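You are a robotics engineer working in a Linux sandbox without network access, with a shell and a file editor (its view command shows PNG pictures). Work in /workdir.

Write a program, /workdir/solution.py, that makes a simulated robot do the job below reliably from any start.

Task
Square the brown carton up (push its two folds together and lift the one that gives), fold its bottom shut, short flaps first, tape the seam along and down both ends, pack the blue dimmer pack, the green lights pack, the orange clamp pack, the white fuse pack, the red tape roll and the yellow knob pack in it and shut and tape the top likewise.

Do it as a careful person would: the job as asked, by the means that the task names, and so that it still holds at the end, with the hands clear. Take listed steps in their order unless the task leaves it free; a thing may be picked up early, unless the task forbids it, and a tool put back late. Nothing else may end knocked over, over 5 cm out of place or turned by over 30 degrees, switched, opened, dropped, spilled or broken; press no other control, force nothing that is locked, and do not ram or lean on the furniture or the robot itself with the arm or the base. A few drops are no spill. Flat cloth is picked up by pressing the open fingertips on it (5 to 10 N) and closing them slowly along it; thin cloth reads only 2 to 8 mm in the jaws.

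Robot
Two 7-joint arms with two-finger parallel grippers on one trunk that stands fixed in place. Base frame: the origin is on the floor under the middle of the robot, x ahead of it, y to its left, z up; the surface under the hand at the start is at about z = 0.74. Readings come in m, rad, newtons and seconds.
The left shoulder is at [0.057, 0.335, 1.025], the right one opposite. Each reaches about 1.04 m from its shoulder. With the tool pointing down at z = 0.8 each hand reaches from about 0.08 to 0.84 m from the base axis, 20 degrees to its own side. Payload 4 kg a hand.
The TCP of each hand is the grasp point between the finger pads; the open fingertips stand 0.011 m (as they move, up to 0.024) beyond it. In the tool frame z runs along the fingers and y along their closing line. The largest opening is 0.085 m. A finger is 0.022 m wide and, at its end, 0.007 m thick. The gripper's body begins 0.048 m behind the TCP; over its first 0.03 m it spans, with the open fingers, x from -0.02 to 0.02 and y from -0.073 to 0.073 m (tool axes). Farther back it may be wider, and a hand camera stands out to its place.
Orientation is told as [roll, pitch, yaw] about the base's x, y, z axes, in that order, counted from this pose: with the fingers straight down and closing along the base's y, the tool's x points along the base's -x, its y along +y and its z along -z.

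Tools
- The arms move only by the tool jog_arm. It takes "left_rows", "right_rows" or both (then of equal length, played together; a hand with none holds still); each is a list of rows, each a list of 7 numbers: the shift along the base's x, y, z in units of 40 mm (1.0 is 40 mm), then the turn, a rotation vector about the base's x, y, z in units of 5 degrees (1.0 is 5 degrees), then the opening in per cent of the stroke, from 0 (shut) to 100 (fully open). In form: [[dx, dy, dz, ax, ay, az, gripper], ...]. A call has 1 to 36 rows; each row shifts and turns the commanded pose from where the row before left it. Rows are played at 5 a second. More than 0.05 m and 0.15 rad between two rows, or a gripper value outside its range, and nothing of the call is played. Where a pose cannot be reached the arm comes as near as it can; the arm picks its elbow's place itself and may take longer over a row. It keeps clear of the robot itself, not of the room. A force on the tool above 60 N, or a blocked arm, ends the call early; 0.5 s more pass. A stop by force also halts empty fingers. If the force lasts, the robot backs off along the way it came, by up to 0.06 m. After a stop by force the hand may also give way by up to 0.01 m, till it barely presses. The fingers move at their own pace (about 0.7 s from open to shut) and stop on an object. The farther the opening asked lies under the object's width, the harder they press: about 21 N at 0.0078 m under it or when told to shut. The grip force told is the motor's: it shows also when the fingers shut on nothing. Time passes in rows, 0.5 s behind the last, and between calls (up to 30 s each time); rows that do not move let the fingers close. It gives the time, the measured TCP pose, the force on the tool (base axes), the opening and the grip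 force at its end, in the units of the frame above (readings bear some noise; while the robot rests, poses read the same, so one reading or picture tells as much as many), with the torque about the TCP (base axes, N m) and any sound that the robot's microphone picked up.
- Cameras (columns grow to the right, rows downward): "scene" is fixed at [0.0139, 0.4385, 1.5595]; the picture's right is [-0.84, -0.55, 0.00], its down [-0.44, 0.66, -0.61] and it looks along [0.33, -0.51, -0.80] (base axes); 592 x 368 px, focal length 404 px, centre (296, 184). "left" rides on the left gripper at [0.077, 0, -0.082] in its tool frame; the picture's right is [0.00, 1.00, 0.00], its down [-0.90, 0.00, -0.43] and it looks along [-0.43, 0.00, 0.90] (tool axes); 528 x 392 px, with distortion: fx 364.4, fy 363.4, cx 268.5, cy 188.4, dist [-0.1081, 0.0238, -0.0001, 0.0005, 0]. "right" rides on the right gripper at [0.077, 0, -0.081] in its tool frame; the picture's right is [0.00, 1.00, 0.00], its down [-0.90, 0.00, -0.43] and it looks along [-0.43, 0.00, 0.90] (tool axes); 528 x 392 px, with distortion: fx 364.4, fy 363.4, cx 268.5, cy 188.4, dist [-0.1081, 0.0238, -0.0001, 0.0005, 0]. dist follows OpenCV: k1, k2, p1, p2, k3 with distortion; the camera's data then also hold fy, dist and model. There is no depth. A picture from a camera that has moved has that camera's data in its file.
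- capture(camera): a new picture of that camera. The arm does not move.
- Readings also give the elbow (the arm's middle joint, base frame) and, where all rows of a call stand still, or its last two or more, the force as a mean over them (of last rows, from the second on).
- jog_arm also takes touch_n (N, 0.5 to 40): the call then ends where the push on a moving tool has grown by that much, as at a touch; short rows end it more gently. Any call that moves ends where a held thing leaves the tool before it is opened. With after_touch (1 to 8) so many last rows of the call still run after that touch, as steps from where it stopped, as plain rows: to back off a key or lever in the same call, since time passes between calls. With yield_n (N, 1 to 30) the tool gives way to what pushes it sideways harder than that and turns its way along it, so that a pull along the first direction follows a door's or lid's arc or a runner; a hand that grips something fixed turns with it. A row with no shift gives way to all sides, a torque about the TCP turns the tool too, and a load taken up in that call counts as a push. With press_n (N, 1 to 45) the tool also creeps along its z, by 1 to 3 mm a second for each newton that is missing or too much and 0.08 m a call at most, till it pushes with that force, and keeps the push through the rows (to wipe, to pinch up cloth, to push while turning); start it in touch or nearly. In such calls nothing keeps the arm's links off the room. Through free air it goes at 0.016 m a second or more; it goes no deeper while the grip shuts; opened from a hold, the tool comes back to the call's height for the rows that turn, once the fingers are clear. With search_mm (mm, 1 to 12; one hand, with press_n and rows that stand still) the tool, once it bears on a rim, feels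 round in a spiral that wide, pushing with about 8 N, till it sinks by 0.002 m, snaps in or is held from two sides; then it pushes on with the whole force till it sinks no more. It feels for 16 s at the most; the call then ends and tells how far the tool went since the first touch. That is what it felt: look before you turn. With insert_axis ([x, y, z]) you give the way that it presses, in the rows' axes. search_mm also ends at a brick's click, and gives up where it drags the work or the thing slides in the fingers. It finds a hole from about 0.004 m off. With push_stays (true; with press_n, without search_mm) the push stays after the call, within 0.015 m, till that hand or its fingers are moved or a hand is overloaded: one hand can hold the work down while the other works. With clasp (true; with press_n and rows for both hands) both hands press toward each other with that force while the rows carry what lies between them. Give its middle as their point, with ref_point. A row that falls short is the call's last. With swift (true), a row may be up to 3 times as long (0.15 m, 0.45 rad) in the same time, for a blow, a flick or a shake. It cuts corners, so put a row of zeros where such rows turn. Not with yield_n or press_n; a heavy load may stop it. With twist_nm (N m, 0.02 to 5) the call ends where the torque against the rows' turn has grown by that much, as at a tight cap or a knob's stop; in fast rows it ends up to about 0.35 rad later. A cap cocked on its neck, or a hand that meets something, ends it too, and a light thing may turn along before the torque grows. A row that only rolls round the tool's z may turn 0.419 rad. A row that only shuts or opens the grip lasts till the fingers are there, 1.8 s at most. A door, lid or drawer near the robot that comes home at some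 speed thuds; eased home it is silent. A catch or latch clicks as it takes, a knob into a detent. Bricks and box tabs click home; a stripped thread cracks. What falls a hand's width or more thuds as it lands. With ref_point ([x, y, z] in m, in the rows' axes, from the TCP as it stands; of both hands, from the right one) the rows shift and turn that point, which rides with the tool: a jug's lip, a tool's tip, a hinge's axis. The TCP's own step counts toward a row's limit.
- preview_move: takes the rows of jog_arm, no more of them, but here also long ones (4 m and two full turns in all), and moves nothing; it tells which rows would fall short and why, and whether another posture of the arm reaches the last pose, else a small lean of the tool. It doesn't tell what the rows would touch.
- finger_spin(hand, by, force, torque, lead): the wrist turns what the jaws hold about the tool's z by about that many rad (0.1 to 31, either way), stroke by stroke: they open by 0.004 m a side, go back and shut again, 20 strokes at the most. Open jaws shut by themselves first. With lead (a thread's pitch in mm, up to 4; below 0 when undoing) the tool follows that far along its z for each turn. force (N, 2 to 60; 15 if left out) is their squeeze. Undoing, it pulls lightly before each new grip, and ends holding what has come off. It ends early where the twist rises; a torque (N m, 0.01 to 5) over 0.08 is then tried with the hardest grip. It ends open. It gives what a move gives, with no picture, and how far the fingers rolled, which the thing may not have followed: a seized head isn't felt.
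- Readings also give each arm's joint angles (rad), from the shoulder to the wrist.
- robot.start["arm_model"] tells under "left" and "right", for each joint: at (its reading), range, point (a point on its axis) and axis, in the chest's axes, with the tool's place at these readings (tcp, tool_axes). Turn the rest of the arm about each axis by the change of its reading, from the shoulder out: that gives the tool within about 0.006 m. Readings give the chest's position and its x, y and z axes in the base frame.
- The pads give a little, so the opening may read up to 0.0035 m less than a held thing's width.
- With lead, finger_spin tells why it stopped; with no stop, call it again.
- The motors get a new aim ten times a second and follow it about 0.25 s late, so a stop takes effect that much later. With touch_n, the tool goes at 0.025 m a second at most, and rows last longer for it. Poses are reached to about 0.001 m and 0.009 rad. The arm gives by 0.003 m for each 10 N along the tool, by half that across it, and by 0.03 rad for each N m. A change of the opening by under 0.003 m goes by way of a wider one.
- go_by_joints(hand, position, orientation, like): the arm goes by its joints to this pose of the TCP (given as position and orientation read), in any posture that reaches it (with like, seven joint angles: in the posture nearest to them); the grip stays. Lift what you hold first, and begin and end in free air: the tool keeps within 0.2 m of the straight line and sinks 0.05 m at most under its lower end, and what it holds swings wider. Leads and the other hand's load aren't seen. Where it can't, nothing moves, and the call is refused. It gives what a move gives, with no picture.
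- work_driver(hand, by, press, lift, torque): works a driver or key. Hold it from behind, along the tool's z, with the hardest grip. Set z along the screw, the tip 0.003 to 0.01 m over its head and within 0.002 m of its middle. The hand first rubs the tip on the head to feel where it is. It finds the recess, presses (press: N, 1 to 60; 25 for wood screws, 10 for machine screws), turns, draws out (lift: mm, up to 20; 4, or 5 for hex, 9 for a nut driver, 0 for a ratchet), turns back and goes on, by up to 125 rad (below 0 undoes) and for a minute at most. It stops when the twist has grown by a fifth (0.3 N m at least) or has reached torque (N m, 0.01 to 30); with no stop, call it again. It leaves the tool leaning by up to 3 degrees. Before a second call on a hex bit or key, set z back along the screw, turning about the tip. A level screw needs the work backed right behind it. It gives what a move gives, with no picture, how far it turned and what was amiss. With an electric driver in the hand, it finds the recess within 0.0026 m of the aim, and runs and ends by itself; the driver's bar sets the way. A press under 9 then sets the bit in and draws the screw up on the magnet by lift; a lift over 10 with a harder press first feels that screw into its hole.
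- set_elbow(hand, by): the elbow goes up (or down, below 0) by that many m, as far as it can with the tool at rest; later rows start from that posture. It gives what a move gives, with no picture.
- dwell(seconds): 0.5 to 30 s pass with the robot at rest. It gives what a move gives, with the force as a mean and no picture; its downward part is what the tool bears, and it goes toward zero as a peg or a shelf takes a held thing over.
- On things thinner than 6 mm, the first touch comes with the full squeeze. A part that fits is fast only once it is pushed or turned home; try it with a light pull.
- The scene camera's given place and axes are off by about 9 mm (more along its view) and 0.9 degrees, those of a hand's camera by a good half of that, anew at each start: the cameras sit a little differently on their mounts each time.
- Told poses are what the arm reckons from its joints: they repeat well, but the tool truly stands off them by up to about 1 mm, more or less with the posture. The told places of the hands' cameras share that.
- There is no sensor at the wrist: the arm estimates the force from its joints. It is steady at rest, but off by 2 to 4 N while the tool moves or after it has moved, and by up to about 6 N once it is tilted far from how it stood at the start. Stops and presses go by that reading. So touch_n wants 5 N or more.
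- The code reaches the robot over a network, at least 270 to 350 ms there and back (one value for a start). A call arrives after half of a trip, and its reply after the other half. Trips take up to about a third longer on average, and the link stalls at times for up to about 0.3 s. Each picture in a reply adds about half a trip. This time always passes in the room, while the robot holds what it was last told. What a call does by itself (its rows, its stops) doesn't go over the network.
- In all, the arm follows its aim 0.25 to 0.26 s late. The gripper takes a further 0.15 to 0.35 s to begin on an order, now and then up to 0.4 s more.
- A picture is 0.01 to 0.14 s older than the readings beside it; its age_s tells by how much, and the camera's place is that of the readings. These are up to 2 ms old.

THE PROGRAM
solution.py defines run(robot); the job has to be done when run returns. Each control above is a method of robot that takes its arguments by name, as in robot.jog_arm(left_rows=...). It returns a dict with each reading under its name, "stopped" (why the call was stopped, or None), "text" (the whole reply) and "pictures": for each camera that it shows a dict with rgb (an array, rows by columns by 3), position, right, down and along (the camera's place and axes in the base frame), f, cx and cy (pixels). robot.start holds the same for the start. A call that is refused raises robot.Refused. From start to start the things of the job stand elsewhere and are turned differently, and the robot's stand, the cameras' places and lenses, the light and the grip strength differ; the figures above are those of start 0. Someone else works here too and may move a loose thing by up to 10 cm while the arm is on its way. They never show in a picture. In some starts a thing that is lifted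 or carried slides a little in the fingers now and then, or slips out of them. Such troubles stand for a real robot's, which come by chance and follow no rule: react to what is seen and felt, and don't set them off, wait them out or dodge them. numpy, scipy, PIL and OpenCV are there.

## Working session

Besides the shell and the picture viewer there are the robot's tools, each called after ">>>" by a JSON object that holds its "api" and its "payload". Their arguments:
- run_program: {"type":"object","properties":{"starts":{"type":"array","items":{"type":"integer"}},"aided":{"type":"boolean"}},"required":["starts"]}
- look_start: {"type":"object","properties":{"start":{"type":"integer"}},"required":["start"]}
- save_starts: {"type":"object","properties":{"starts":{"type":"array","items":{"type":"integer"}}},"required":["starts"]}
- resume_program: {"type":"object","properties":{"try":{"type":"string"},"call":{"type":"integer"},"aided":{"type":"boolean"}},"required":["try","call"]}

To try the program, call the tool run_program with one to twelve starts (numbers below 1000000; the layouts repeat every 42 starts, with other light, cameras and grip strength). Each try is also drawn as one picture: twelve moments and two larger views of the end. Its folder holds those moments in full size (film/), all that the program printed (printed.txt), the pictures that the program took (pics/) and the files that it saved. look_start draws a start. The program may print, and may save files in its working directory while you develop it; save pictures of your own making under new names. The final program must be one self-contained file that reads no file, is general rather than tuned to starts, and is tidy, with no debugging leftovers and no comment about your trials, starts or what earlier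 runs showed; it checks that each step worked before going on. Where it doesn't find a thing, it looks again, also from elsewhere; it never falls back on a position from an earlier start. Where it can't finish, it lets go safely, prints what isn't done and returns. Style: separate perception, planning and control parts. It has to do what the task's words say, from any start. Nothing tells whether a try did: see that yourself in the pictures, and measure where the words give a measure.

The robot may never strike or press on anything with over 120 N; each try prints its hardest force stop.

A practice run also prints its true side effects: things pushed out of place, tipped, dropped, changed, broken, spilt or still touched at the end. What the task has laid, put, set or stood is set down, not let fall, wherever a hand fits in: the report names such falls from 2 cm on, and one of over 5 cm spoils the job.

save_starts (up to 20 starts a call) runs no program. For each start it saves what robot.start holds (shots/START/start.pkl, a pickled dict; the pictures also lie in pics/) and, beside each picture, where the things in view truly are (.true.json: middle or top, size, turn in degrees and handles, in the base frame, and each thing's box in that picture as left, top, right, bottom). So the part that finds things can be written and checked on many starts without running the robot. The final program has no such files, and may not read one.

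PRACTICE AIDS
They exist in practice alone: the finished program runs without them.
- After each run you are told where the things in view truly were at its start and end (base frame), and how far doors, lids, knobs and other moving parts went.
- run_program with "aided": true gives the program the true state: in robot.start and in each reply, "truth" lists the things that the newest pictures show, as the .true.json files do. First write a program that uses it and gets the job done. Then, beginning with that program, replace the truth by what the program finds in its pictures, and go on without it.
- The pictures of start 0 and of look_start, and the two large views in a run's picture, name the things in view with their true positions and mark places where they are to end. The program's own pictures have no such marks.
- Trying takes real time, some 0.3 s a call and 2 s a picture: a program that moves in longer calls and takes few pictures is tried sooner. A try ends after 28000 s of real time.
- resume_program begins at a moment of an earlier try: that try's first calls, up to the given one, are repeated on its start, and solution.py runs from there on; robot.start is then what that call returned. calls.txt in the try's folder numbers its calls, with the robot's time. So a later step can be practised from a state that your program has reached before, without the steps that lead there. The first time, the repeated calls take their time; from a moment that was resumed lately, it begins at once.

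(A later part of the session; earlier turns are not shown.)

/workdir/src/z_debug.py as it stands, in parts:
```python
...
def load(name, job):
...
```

View /workdir/tmp/b.png

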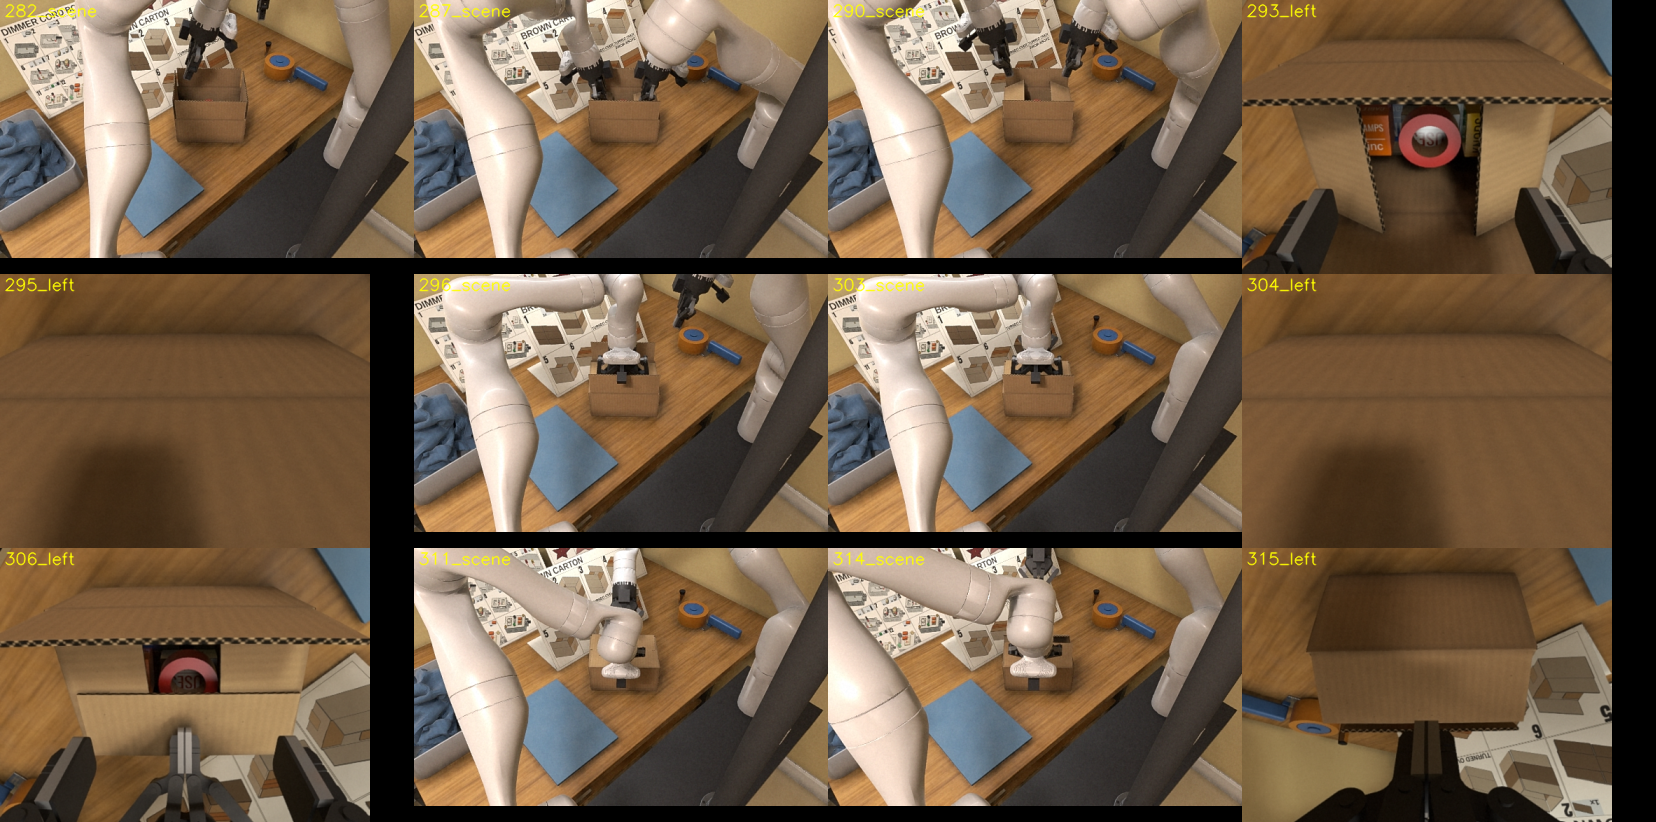

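```bash
cd /workdir; sed -n 1,22p runs/039_start61/out.txt | cut -c1-200; python3 - <<'E'
import json,glob,pickle,numpy as np
for n in range(42):
    T={}
    for c in ('scene','left','right'):
        for t in json.load(open(f'shots/{n}/pics/000_{c}.true.json'))['things']: T[t['name']]=t
    s=pickle.load(open(f'shots/{n}/start.pkl','rb'))
    L=T.get('carton leaflet'); o=np.array(L['centre'][:2])-(0.66,-0.195) if L else np.zeros(2)
    f=lambda k: '(%.3f %.3f %4.0f)'%(*(np.array(T[k]['centre'][:2])-o),T[k]['yaw']) if k in T else ' '*19
    print(n,o.round(3) if L else None,L and (L['yaw'],L['foot_top_z'][0]),'c',f('brown carton'),'g',f('blue tape gun'),'b',f('goods board'),np.round(s['chest position'],3),np.round(s['left_position'],2),np.round(s['right_position'],2))
E
```

```text
[0 0s]   plan 0.2s cost 1.3 [('l', '1.0', 0, 4, None), ('r', '0.3', 1, 4, None)]
[2 12s] push [0.373, -0.128, 0.742] -89.0 0 lw=2.2 L F[-1.3 37.1 12.7] e[ 1.6 20.9  0.2] w62.4 R F[ -0.2 -32.    1. ] e[  9.6 -24.1  -2.7] w85.5
[3 13s] opening [0.373, -0.128, 0.742] -89.0 0 lw=6.8 L F[-1.3 37.1 11.1] e[ 1.7 21.   0.3] w62.0 R F[  0.2 -30.9   1.9] e[  9.6 -23.4  -1.2] w85.5
[4 14s] opening [0.373, -0.128, 0.742] -89.0 0 lw=11.7 L F[-1.6 38.  11.5] e[ 1.7 21.8  0.3] w62.0 R F[  0.2 -33.2   3.4] e[  9.5 -22.2   0.9] w85.5
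[5 16s] opening [0.372, -0.129, 0.742] -89.0 0 lw=14.9 L F[-0.4 30.9  8.8] e[ 1.7 17.3  0.3] w61.2 R F[  1.3 -26.6   3.5] e[  5.8 -15.9   1.6] w85.5
[6 17s] opening [0.372, -0.13, 0.742] -90.0 0 lw=17.7 L F[-0.6 24.1  9.7] e[ 1.8 12.7  0.4] w61.2 R F[  1.3 -16.5   1.9] e[  3.7 -10.2   1.2] w85.5
[7 19s] opening [0.371, -0.132, 0.742] -90.0 0 lw=20.1 L F[-0.3 15.4  6.3] e[1.3 7.1 0.4] w60.8 R F[  1.7 -10.1   2.4] e[ 2.4 -6.5  0.1] w85.5
  [8] TEXT ['stopped in row 1 (left hand): the held thing left the tool; the commanded pose is now the measured one']
[9 24s] up [0.372, -0.239, 0.746] -91.0 3 lw=96.2 L F[-0.3  4.8  4.3] e[0.6 0.8 0.5] w59.5 R F[ 1.8 -2.1  3.2] e[0.9 0.7 1.3] w86.4
[10 28s] held [0.373, -0.241, 0.742] -90.0 0 lw=92.5 L F[ 0.8  0.  -0.4] e[-0.1 -0.5 -0.2] w60.1 R F[ 1.6 -0.6  6.8] e[0.8 2.6 2.1] w85.5
[11 31s] over [0.373, -0.239, 0.743] -90.0 1 lw=135.0 L F[ 0.2 -0.5 -0.7] e[-0.1 -0.6 -0.2] w60.1 R F[ 0.8 -2.9  9.5] e[0.  1.2 3.4] w86.4
[12 34s] free [0.373, -0.24, 0.742] -90.0 0 lw=79.6 L F[-0.6  0.   0. ] e[ 0.  -0.5 -0.3] w60.1 R F[ 0.3  0.3 -0.5] e[-0.3  2.2 -0.8] w85.2
[13 34s]  [0.373, -0.24, 0.742] -90.0 0 lw=79.4 L F[-0.6  0.   0. ] e[ 0.  -0.5 -0.3] w60.1 R F[ 0.3  0.3 -0.5] e[-0.3  2.2 -0.8] w85.2
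[13 34s]   plan 1.6s cost 7.6 [('l', '1.8', 1, 0, [-0.1, 0.8, -1.1, 2.3, -0.5, -0.4, -1.5]), ('r', '5.8', 1, 0, [1.8, -0.6, 2.5, 2.1, 2.6, -1.0, 2.9])]
[20 58s] clasped [0.373, -0.226, 0.742] -88.0 0 lw=81.4 L F[-1.4 11.5  1.6] e[-2.3  5.  -1.1] w61.2 R F[ 2.8 -8.9  1.6] e[ 1.9 -6.8 -0.4] w61.6
[21 65s] set down [0.319, -0.201, 0.861] -95.0 90 lw=88.0 L F[ 0.  16.8  5.7] e[2.6 5.7 1.3] w62.0 R F[  1.8 -14.    5.4] e[ 0.7 -5.3  1.6] w62.0
  [22] TEXT ['stopped in row 3 (right hand): the held thing left the tool; the commanded pose is now the measured one']
[23 68s] let go [0.318, -0.201, 0.861] -95.0 90 lw=87.6 L F[-1.4 -2.   1.1] e[ 0.1 -0.6  1.5] w60.1 R F[ 2.2 -1.9 -2.2] e[ 0.1 -0.5 -0.5] w60.5
[24 68s]   plan 1.1s cost 2.2 [('r', '2.2', 0, 0, [1.0, 0.4, 1.1, 1.6, 2.7, -1.3, 1.6])]
[24 68s]   plan 0.2s cost 0.7 [('l', '0.7', 11, 4, None)]
[26 75s] pinched [0.317, -0.201, 0.861] -95.0 90 lw=86.3 L F[0.7 1.1 0.3] e[-1.2 -0.5  0.6] w3.6 R F[ 2.8 -2.  -0.9] e[-0.  -0.3 -0.7] w60.5
[28 76s] lifted [0.315, -0.201, 0.891] -95.0 93 fbf=-2.0 lw=83.3 L F[ 1.7 -0.5  0.1] e[-1.2 -0.9  0.7] w3.6 R F[ 2.3 -2.3 -1. ] e[-0.  -0.3 -0.7] w60.5
0 [-0.004  0.045] (-91.0, 0.74) c (0.383 -0.129  -75) g                     b (0.369 0.140  -91) [0.    0.    1.025] [0.41 0.2  1.08] [ 0.5  -0.21  1.05]
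1 [ 0.05 -0.1 ] (-90.0, 0.74) c (0.370 -0.125  -90) g                     b (0.343 0.195 -178) [0.    0.    1.025] [0.45 0.08 1.02] [ 0.47 -0.27  1.02]
2 [ 0.11  -0.067] (-94.0, 0.74) c (0.418 -0.075  -86) g                     b (0.368 0.153  -89) [0.    0.    1.025] [0.5  0.22 1.  ] [ 0.55 -0.29  0.97]
3 None None c (0.474 -0.268 -102) g                     b (0.565 -0.005  -89) [-0.    -0.     1.025] [0.54 0.09 0.99] [ 0.45 -0.31  1.05]
4 None None c (0.392 -0.125  -72) g                     b (0.440 0.140  -90) [-0.     0.     1.025] [0.5  0.21 1.06] [ 0.43 -0.16  1.06]
5 [ 0.009 -0.07 ] (-93.0, 0.74) c (0.341 -0.118  -97) g (0.405 -0.523   -1) b (0.381 0.160  -90) [-0.     0.     1.025] [0.52 0.16 1.04] [ 0.52 -0.35  0.98]
6 [ 0.098 -0.013] (-85.0, 0.74) c (0.364 -0.134 -104) g                     b                     [-0.    -0.     1.025] [0.44 0.13 1.08] [ 0.5  -0.2   1.02]
7 [ 0.007 -0.125] (-91.0, 0.74) c                     g                     b (0.318 0.237  177) [ 0.    -0.     1.025] [0.53 0.11 0.99] [ 0.51 -0.36  0.98]
8 [0.045 0.017] (-96.0, 0.74) c (0.345 -0.148  -71) g                     b (0.344 0.238 -172) [ 0.    -0.     1.025] [0.49 0.23 0.98] [ 0.51 -0.2   1.01]
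9 [0.048 0.   ] (-87.0, 0.74) c (0.363 -0.164  -86) g                     b (0.392 0.140  -90) [-0.     0.     1.025] [0.43 0.17 1.06] [ 0.54 -0.31  0.99]
10 [-0.006 -0.053] (-89.0, 0.74) c (0.363 -0.083  -97) g                     b (0.408 0.142  -89) [0.    0.    1.025] [0.44 0.13 1.05] [ 0.49 -0.23  1.04]
11 [-0.01  -0.096] (-86.0, 0.74) c (0.374 -0.134  -85) g                     b (0.400 0.136  -90) [-0.    -0.     1.025] [0.46 0.05 1.  ] [ 0.54 -0.39  1.01]
12 None None c (0.507 -0.161  -68) g                     b (0.541 0.136  -89) [ 0.    -0.     1.025] [0.51 0.19 1.05] [ 0.46 -0.28  1.04]
13 [-0.004 -0.019] (-84.0, 0.74) c (0.398 -0.125  -85) g                     b (0.340 0.196    6) [ 0.    -0.     1.025] [0.5  0.21 1.04] [ 0.43 -0.16  1.08]
14 [ 0.   -0.05] (-90.0, 0.74) c (0.405 -0.089  -86) g (0.410 -0.525    0) b (0.390 0.140  -90) [-0.     0.     1.025] [0.43 0.15 1.06] [ 0.54 -0.32  1.01]
15 None None c (0.456 -0.199  -81) g                     b (0.483 0.089  -89) [0.    0.    1.025] [0.51 0.18 1.04] [ 0.49 -0.32  1.  ]
16 [ 0.006 -0.051] (-88.0, 0.74) c (0.383 -0.115  -79) g                     b                     [-0.    -0.     1.025] [0.45 0.08 1.08] [ 0.49 -0.23  1.  ]
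17 [-0.02 -0.12] (-83.0, 0.74) c (0.393 -0.096  -79) g                     b                     [0.    0.    1.025] [0.54 0.03 1.06] [ 0.51 -0.36  0.98]
18 [0.047 0.025] (-93.0, 0.74) c (0.364 -0.173  -72) g (0.405 -0.577  -13) b (0.393 0.115  -90) [-0.    -0.     1.025] [0.52 0.15 1.  ] [ 0.54 -0.31  0.97]
19 [0. 0.] (-90.0, 0.74) c (0.370 -0.125  -90) g                     b (0.390 0.140  -90) [0.    0.    1.025] [0.52 0.16 1.04] [ 0.48 -0.25  1.  ]
20 None None c (0.470 -0.225  -90) g                     b (0.490 0.040  -90) [0.    0.    1.025] [0.45 0.08 1.04] [ 0.45 -0.3   1.05]
21 [-0.007 -0.073] (-91.0, 0.74) c (0.377 -0.084  -94) g                     b (0.391 0.158  -91) [ 0.    -0.     1.025] [0.52 0.16 1.01] [ 0.46 -0.29  1.06]
22 None None c                     g (0.409 -0.671  -14) b (0.390 -0.010  -90) [0.    0.    1.025] [0.54 0.03 1.07] [ 0.47 -0.59  1.04]
23 None None c (0.399 -0.150  -89) g                     b (0.430 0.138  -88) [-0.    -0.     1.025] [0.5  0.22 0.98] [ 0.43 -0.16  1.05]
24 [ 0.006 -0.119] (-88.0, 0.74) c (0.346 -0.130  -90) g (0.404 -0.509    3) b (0.412 0.156  -91) [-0.    -0.     1.025] [0.38 0.   1.04] [ 0.45 -0.44  1.05]
25 [-0.007  0.006] (-87.0, 0.74) c (0.362 -0.205  -89) g                     b (0.364 0.146    2) [-0.     0.     1.025] [0.43 0.16 1.07] [ 0.48 -0.25  0.99]
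26 None None c (0.479 -0.070  -69) g                     b (0.490 0.190  -90) [ 0.    -0.     1.025] [0.49 0.24 0.99] [ 0.52 -0.15  1.02]
27 [ 0.035 -0.114] (-91.0, 0.74) c                     g                     b (0.350 0.260   -1) [-0.     0.     1.025] [0.53 0.11 1.01] [ 0.49 -0.24  1.05]
28 None None c (0.395 -0.293  -78) g (0.387 -0.601    0) b (0.394 0.044  -96) [0.    0.    1.025] [0.46 0.03 0.99] [ 0.52 -0.55  1.  ]
29 None None c (0.453 -0.179 -105) g                     b (0.486 0.094  -90) [0.    0.    1.025] [0.53 0.13 1.  ] [ 0.49 -0.24  0.99]
30 [0. 0.] (-90.0, 0.74) c (0.418 -0.084  -90) g                     b                     [ 0.    -0.     1.025] [0.47 0.28 1.07] [ 0.51 -0.17  1.03]
31 [-0.006  0.036] (-93.0, 0.74) c (0.347 -0.104 -100) g                     b (0.385 0.154  -91) [-0.    -0.     1.025] [0.49 0.24 1.05] [ 0.53 -0.12  1.03]
32 [ 0.011 -0.057] (-91.0, 0.74) c                     g                     b (0.379 0.147  -90) [-0.     0.     1.025] [0.51 0.18 0.98] [ 0.48 -0.26  1.08]
33 None None c (0.469 -0.225  -76) g                     b (0.449 0.064   -5) [ 0.    -0.     1.025] [0.38 0.03 1.05] [ 0.44 -0.32  1.05]
34 [ 0.036 -0.076] (-98.0, 0.74) c (0.391 -0.125 -108) g                     b                     [ 0.    -0.     1.025] [0.45 0.1  1.08] [ 0.47 -0.27  1.  ]
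35 None None c (0.685 -0.155 -103) g                     b (0.687 0.085  -90) [ 0.    -0.     1.025] [0.52 0.17 0.98] [ 0.49 -0.24  1.03]
36 [ 0.059 -0.015] (-89.0, 0.74) c (0.372 -0.093 -100) g                     b (0.381 0.155  -90) [ 0.    -0.     1.025] [0.48 0.25 1.07] [ 0.49 -0.25  1.07]
37 [ 0.05 -0.15] (-90.0, 0.74) c (0.423 -0.128  -91) g                     b (0.390 0.140  -90) [ 0.    -0.     1.025] [ 0.38 -0.    1.02] [ 0.47 -0.43  1.  ]
38 [-0.007 -0.168] (-88.0, 0.74) c (0.380 -0.078 -106) g                     b (0.398 0.155  -91) [-0.     0.     1.025] [ 0.38 -0.01  1.01] [ 0.43 -0.46  1.08]
39 [-0.002 -0.073] (-88.0, 0.74) c (0.381 -0.151  -83) g (0.410 -0.544    9) b                     [-0.    -0.     1.025] [0.54 0.07 1.08] [ 0.52 -0.36  1.03]
40 None None c (0.420 -0.125  -90) g                     b (0.440 0.140  -90) [ 0.    -0.     1.025] [0.48 0.25 1.08] [ 0.43 -0.16  1.08]
41 None None c (0.420 -0.125  -90) g                     b (0.440 0.140  -90) [0.    0.    1.025] [0.5  0.22 1.01] [ 0.44 -0.14  1.05]
```

```bash
cd /workdir; ls; ls src dev; wc -l src/*.py dev/*.py; cat src/a_geometry.py
```

```text
__pycache__
ck
dev
dry.sh
mk.sh
pics
runs
shots
show.sh
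solution.py
src
start0
tmp
dev:
base.py
cam.py
e1.py
e2.py
e3.py
e4.py
e5.py
gun.py
kin.py
lib.py
log.py
mk.sh
mock.py
off.py
show.sh
x0.py
x1.py
x10.py
x11.py
x12.py
x13.py
x14.py
x15.py
x2.py
x3.py
x4.py
x5.py
x6.py
x7.py
x8.py
x9.py

src:
a_geometry.py
b_planning.py
c_control.py
e_steps.py
z_debug.py
  145 src/a_geometry.py
  241 src/b_planning.py
  133 src/c_control.py
  174 src/e_steps.py
   82 src/z_debug.py
    3 dev/base.py
   24 dev/cam.py
   19 dev/e1.py
   40 dev/e2.py
   49 dev/e3.py
   43 dev/e4.py
   21 dev/e5.py
   12 dev/gun.py
  106 dev/kin.py
   97 dev/lib.py
   13 dev/log.py
   40 dev/mock.py
    9 dev/off.py
   43 dev/x0.py
   13 dev/x1.py
   24 dev/x10.py
   43 dev/x11.py
   43 dev/x12.py
   45 dev/x13.py
   30 dev/x14.py
   31 dev/x15.py
   21 dev/x2.py
   19 dev/x3.py
   29 dev/x4.py
   42 dev/x5.py
   22 dev/x6.py
   11 dev/x7.py
   38 dev/x8.py
   35 dev/x9.py
 1740 total
"""Square up a flat carton, shut and tape its bottom, pack six goods, shut and tape its top.

Parts: geometry, planning (kinematics, room, posture choice), control (the two arms),
perception (what the cameras show) and the steps of the job.
Lengths are in metres, angles in degrees; poses are 4 x 4 matrices in the base frame.
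"""
import itertools
import re
from collections import namedtuple

import cv2
import numpy as np
from scipy import ndimage, optimize
from scipy.spatial.transform import Rotation

# ---------------------------------------------------------------- geometry

HANDS = ('left', 'right')
SIDE = {'left': 1, 'right': -1}
OTHER = {'left': 'right', 'right': 'left'}
DOWN = np.diag([-1.0, 1.0, -1.0])   # tool axes with the fingers straight down
EX, EY, EZ = np.eye(3)
TABLE_Z = 0.74
STROKE = 0.085                      # largest opening of a gripper
FINGER = 0.011                      # half the width of a finger

LENGTH, WIDTH, HEIGHT = 0.2, 0.14, 0.101   # the carton, between its creases
CARD = 0.0035
FLAP = 0.07

inverse = np.linalg.inv
norm = np.linalg.norm


class Trouble(Exception):
    """A step did not work and cannot be made good."""


def vec(*values):
    return np.array(values, float)


def unit(v):
    return v / norm(v)


def sin(a):
    return np.sin(np.radians(a))


def cos(a):
    return np.cos(np.radians(a))


def atan2(y, x):
    return np.degrees(np.arctan2(y, x))


def wrap(a, period=360):
    return (a + period / 2) % period - period / 2


def about(axis, a):
    return Rotation.from_rotvec(np.radians(a) * axis).as_matrix()


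def rx(a):
    return about(EX, a)


def ry(a):
    return about(EY, a)


def rz(a):
    return about(EZ, a)


def frame(p=(0, 0, 0), R=np.eye(3)):
    M = np.eye(4)
    M[:3, :3], M[:3, 3] = R, p
    return M


def place(M):
    return M[:3, 3]


def yaw_of(M):
    return atan2(M[1, 0], M[0, 0])


def apply(M, points):
    return np.asarray(points, float) @ M[:3, :3].T + M[:3, 3]


def shifted(M, step):
    return frame(step) @ M


def raised(M, by):
    return shifted(M, (0, 0, by))


def with_point(point, R, offset):
    """The pose with axes R whose own point `offset` lies at `point`."""
    return frame(np.asarray(point, float) - R @ np.asarray(offset, float), R)


def axes_from(z, x):
    """Axes with the given z, and x as near to the given one as can be."""
    z = unit(np.asarray(z, float))
    x = unit(x - z * (x @ z))
    return np.column_stack([x, np.cross(z, x), z])


def turn_between(A, B):
    """Rotation vector (rad) from pose A to pose B."""
    return Rotation.from_matrix(B[:3, :3] @ A[:3, :3].T).as_rotvec()


def blend(A, B, share):
    R = Rotation.from_rotvec(turn_between(A, B) * share).as_matrix() @ A[:3, :3]
    return frame(place(A) + (place(B) - place(A)) * share, R)


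def pieces(A, B, step, turn):
    """How many pieces of at most `step` m and `turn` rad lead from A to B."""
    return max(1, int(np.ceil(max(norm(place(B) - place(A)) / step, norm(turn_between(A, B)) / turn) - 1e-6)))


def refine(*paths, step=0.04, turn=0.16):
    """Paths of equal length, cut into short pieces together."""
    fine = [[path[0]] for path in paths]
    for i in range(1, len(paths[0])):
        n = max(pieces(path[i - 1], path[i], step, turn) for path in paths)
        for path, out in zip(paths, fine):
            out += [blend(path[i - 1], path[i], (j + 1) / n) for j in range(n)]
    return fine


def tip_depth(opening):
    """How far the fingertips stand beyond the TCP at this opening."""
    return float(np.interp(opening, (0, 0.02, 0.045, 0.065, STROKE), (0.024, 0.0235, 0.021, 0.017, 0.011)))
```

```bash
cd /workdir; cat src/b_planning.py
```

```text
# ---------------------------------------------------------------- planning

# Balls that cover the hand (x, y, z in the tool frame, radius): wrist, cameras, links, fingertips.
HAND_BALLS = np.array([
    (0, 0, -0.25, 0.046), (0, 0, -0.18, 0.046), (0, 0, -0.11, 0.046), (-0.035, 0, -0.09, 0.025),
    (0.05, 0.02, -0.17, 0.03), (0.05, -0.02, -0.17, 0.03), (0.075, 0, -0.09, 0.027),
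    (0, 0.042, -0.055, 0.026), (0, -0.042, -0.055, 0.026), (0, 0.03, 0, 0.016), (0, -0.03, 0, 0.016)])
UPPER_ARM = ((0.1, 0.06), (0.25, 0.06), (0.42, 0.056), (0.6, 0.052), (0.8, 0.056), (1.0, 0.062))   # share, radius
FOREARM = ((0.25, 0.052), (0.5, 0.048), (0.75, 0.048), (1.0, 0.052))
ARM = slice(0, len(UPPER_ARM) + len(FOREARM) + 1)       # links and wrist among an arm's balls
HAND = slice(ARM.stop, None)
TIPS = slice(ARM.stop + len(HAND_BALLS) - 3, ARM.stop + len(HAND_BALLS) - 1)
NO_LOAD = np.zeros((0, 4))
BARRED = 100.0                                          # cost of a plan that can't be carried out

GOOD = 1.0                                              # cost below which no better plan is sought
LOST = 0.04                                             # miss (m, rad) at which an arm has lost its path

# One way to do a move with one hand: its path (from free air on), what the step wants back, an extra cost.
Way = namedtuple('Way', 'path note cost', defaults=(None, 0.0))
Plan = namedtuple('Plan', 'cost way lead joints after lead_balls work_balls')


def shortfall(value, wanted, least, scale):
    """Cost of a margin that is smaller than wanted."""
    return np.maximum(0, wanted - value) / scale + BARRED * (value < least)


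class Chain:
    """Kinematics of one arm, for many joint vectors at once."""

    def __init__(self, model, chest):
        self.home = np.array(model['at'])
        self.limits = np.array(model['range'])
        self.points = np.array(model['point']) + chest
        self.axes = np.array([unit(np.array(a)) for a in model['axis']])
        u, _, vt = np.linalg.svd(np.array(model['tool_axes']).T)
        self.tool = frame(np.array(model['tcp']) + chest, u @ vt)
        self.skew = np.array([np.cross(np.eye(3), a) for a in self.axes])
        self.shoulder = self.points[1]

    def forward(self, q):
        """Tool places, tool axes, joint places and joint axes."""
        d = (q - self.home)[..., None, None]
        turns = np.eye(3) + np.sin(d) * self.skew + (1 - np.cos(d)) * (self.skew @ self.skew)
        R, t = np.broadcast_to(np.eye(3), (len(q), 3, 3)), np.zeros((len(q), 3))
        joints, axes = np.empty((2, len(q), 7, 3))
        for i in range(7):
            joints[:, i], axes[:, i] = R @ self.points[i] + t, R @ self.axes[i]
            R = R @ turns[:, i]
            t = joints[:, i] - R @ self.points[i]
        return R @ place(self.tool) + t, R @ self.tool[:3, :3], joints, axes

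    def step(self, q, goal, damping=1e-5):
        """One least-squares step toward the goal, and the miss before it."""
        p, R, joints, axes = self.forward(q)
        J = np.concatenate([np.cross(axes, p[:, None] - joints), axes], 2)
        miss = np.hstack([place(goal) - p, Rotation.from_matrix(goal[:3, :3] @ R.transpose(0, 2, 1)).as_rotvec()])
        dq = (J @ np.linalg.solve(J.transpose(0, 2, 1) @ J + damping * np.eye(6), miss[..., None]))[..., 0]
        return q + dq / np.maximum(1, 2 * np.abs(dq).max(1, keepdims=True)), np.abs(miss).max(1)

    def margin(self, q):
        return np.minimum(q - self.limits[:, 0], self.limits[:, 1] - q).min(-1)

    def reaches(self, path):
        """A quick test: does the wrist stay within the arm's span?"""
        span = norm([apply(M, (0, 0, -0.3095)) - self.shoulder for M in path], axis=1)
        return span.min() > 0.252 and span.max() < 0.728

    def postures(self, goal, tries=120):
        q = np.random.default_rng(0).uniform(*self.limits.T, (tries, 7))
        for i in range(20):
            q, miss = self.step(q, goal, 1e-3 if i < 15 else 1e-5)
        q = wrap(q, 2 * np.pi)
        return q[(miss < 1e-3) & (self.margin(q) > 0.06)]

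    def track(self, q, path):
        """Joint angles along the path from each start q, as the arm's own control finds them."""
        course, worst = [], np.zeros(len(q))
        for goal in path:
            q, _ = self.step(q, goal)
            q, miss = self.step(q, goal)
            course.append(q)
            worst = np.maximum(worst, miss)
        return np.stack(course, 1), worst

    def balls(self, q, load=NO_LOAD):
        """Balls (x, y, z, radius) that cover the arm and its load; q may have any leading shape."""
        p, R, joints, _ = self.forward(q.reshape(-1, 7))
        links = [joints[:, a] + (joints[:, a + 2] - joints[:, a]) * share
                 for a, link in ((1, UPPER_ARM), (3, FOREARM)) for share, _ in link]
        hand = np.vstack([HAND_BALLS, load])
        centres = np.concatenate([np.stack(links, 1), p[:, None] + hand[:, :3] @ R.transpose(0, 2, 1)], 1)
        radii = np.concatenate([[r for _, r in UPPER_ARM + FOREARM], hand[:, 3]])
        balls = np.concatenate([centres, np.broadcast_to(radii[:, None], (len(p), len(radii), 1))], 2)
        return balls.reshape(*q.shape[:-1], len(radii), 4)


def ball_gap(a, b):
    """Smallest gap between two sets of balls (last but one axis)."""
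    d = norm(a[..., :, None, :3] - b[..., None, :, :3], axis=-1) - a[..., :, None, 3] - b[..., None, :, 3]
    return d.min((-1, -2))


class Room:
    """What the arms must keep clear of: the robot's stand, the table, the wall and named blocks."""

    def __init__(self):
        self.wall_y = -0.68
        self.blocks = {}

    def put(self, name, pose, size):
        self.blocks[name] = inverse(pose), np.asarray(size) / 2

    def drop(self, name):
        self.blocks.pop(name, None)

    def gap(self, balls, but=()):
        p = balls[..., :3]
        x, y, z = np.moveaxis(p, -1, 0)
        gaps = [y - self.wall_y, np.hypot(x + 0.05, y) - 0.04,
                np.hypot(np.hypot(x - 0.06, np.abs(y) - 0.33), np.maximum(z - 0.96, 0)) - 0.05]
        if 'table' not in but:
            gaps.append(z - TABLE_Z)
        for name, (into, half) in self.blocks.items():
            if name not in but:
                out = np.abs(apply(into, p)) - half
                gaps.append(norm(np.maximum(out, 0), axis=-1) + np.minimum(out.max(-1), 0))
        return np.minimum.reduce(gaps) - balls[..., 3]


class Planner:
    """Chooses among ways to do a move, and finds the postures and approaches for it."""

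    def __init__(self, start, room):
        self.room = room
        self.chains = {h: Chain(start['arm_model'][h], np.array(start['chest position'])) for h in HANDS}

    def rate(self, hand, course, load, touches=None):
        """Cost of each joint course, and its balls.

        `touches` names what the hand works on. Without it the course leads through the air,
        and it is enough that no margin gets smaller than it is at the start.
        """
        chain = self.chains[hand]
        balls = chain.balls(course, load)
        margins = [(self.room.gap(balls[:, :, 2:ARM.stop]).min(2), 0.06, 0.015, 0.03),
                   (ball_gap(balls[:, :, :len(UPPER_ARM)], balls[:, :, HAND]), 0.05, 0.015, 0.02),
                   (chain.margin(course), 0.25, 0.05, 0.12)]
        if touches is None:
            margins.append((self.room.gap(balls[:, :, HAND]).min(2), 0.035, 0.008, 0.02))
            margins = [(m, np.minimum(wanted, m[:, 0]), np.minimum(least, m[:, 0] - 0.15 * scale), scale)
                       for m, wanted, least, scale in margins]
        else:
            margins.append((self.room.gap(balls[:, :, HAND], touches).min(2), 0.015, -0.004, 0.015))
        cost = sum(shortfall(m.min(1), *limits) for m, *limits in margins)
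        if course.shape[1] > 1:
            cost += shortfall(-np.abs(np.diff(course, axis=1)).max((1, 2)), -0.3, -0.9, 0.15)
        return cost, balls

    def leads(self, hand, start, goal):
        """Ways through the air from one pose to another: straight, over, or back toward the arm's own side."""
        twist = np.degrees(turn_between(start, goal)[2])
        home = vec(0.42, 0.22 * SIDE[hand], 1.1)
        for extra in (0, -360 * np.sign(twist)) if abs(twist) > 80 else (0,):
            for lift, pull in ((0, 0), (0.09, 0), (0.05, 0.45)):
                vias = [blend(start, goal, share) for share in (0.25, 0.5, 0.75)]
                yield [frame(place(M) + EZ * lift + (home - place(M)) * pull, rz(extra * (i + 1) / 4) @ M[:3, :3])
                       for i, M in enumerate(vias)] + [goal] if extra or lift else [goal]

    def direct_plans(self, hand, q0, start, way, path, load, touches):
        """Plans that go through the air to the start of a fine path in the posture the arm has."""
        chain, found = self.chains[hand], []
        for lead in self.leads(hand, start, path[0]):
            fine, = refine([start] + lead)
            if chain.reaches(fine[1:]):
                course, miss = chain.track(q0[None], fine + path)
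                lead_cost, lead_balls = self.rate(hand, course[:, :len(fine)], load)
                work_cost, work_balls = self.rate(hand, course[:, len(fine):], load, touches)
                cost = way.cost + lead_cost[0] + work_cost[0] + BARRED * (miss[0] > LOST) + 0.012 * len(fine)
                found.append(Plan(cost, way, lead, None, [], lead_balls[0], work_balls[0]))
                if cost < GOOD:
                    break
        return found

    def swung_plans(self, hand, q0, start, way, path, load, touches):
        """Plans that swing the arm by its joints into another posture for the path."""
        chain, found = self.chains[hand], []
        postures = chain.postures(path[0])
        if not len(postures):
            return found
        courses, miss = chain.track(postures, path)
        work_cost, work_balls = self.rate(hand, courses, load, touches)
        work_cost += way.cost + BARRED * (miss > LOST) + 0.3 + 0.25 * np.abs(postures - q0).max(1)
        keep = [i for i in np.argsort(work_cost)[:14] if work_cost[i] < BARRED]
        for lift in (0, 0.12) if keep else ():
            up, down = refine([start, raised(start, lift)])[0], refine([path[0], raised(path[0], lift)])[0]
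            (before, miss_up), (after, miss_down) = chain.track(q0[None], up), chain.track(postures[keep], down)
            swing = before[:, -1:] + (after[:, -1:] - before[:, -1:]) * np.linspace(0, 1, 24)[:, None]
            course = np.concatenate([np.repeat(before, len(keep), 0), swing, after[:, ::-1]], 1)
            cost, balls = self.rate(hand, course, load)
            cost += work_cost[keep] + BARRED * (np.maximum(miss_up, miss_down) > LOST) + 2 * lift
            found += [Plan(cost[j], way, up[-1:] if lift else [], after[j, -1], [down[-1], path[0]], balls[j], work_balls[i])
                      for j, i in enumerate(keep)]
        return found

    def choose(self, arms, ways, touches):
        """The best of the ways for one hand or both: (cost, [(hand, plan), ...] in the order to approach)."""
        ways = {h: [way for way in ways[h] if self.chains[h].reaches(way.path)] for h in ways}
        if not all(ways.values()):
            return BARRED, None
        fine = iter(refine(*(way.path for h in ways for way in ways[h])))
        ways = {h: [(way, next(fine)) for way in ways[h]] for h in ways}
        now = {h: self.chains[h].balls(arms.joints(h), arms.load[h]) for h in HANDS}
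        plans, best = {h: [] for h in ways}, (BARRED, None)

        def apart(a, b):
            return shortfall(np.min(ball_gap(a, b)), 0.045, 0.008, 0.025)

        for search in (self.direct_plans, self.swung_plans):
            for h in ways:
                for way, path in ways[h]:
                    found = search(h, arms.joints(h), arms.aim[h], way, path, arms.load[h], touches)
                    plans[h] += sorted(found, key=lambda plan: plan.cost)[:6]
                plans[h] = sorted(plans[h], key=lambda plan: plan.cost)[:16]
            for chosen in itertools.product(*plans.values()):
                cost = sum(plan.cost for plan in chosen)
                for order in itertools.permutations(zip(ways, chosen)) if cost < best[0] else ():
                    (first, a), (_, b) = order[0], order[-1]
                    clash = apart(a.lead_balls, now[OTHER[first]])
                    if len(order) == 2:
                        clash += apart(b.lead_balls, a.work_balls[0]) + apart(a.work_balls, b.work_balls)
                    else:
                        clash += apart(a.work_balls, now[OTHER[first]])
                    if cost + clash < best[0]:
                        best = (cost + clash, order)
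            if best[0] < GOOD * len(ways):
                break
        return best
```

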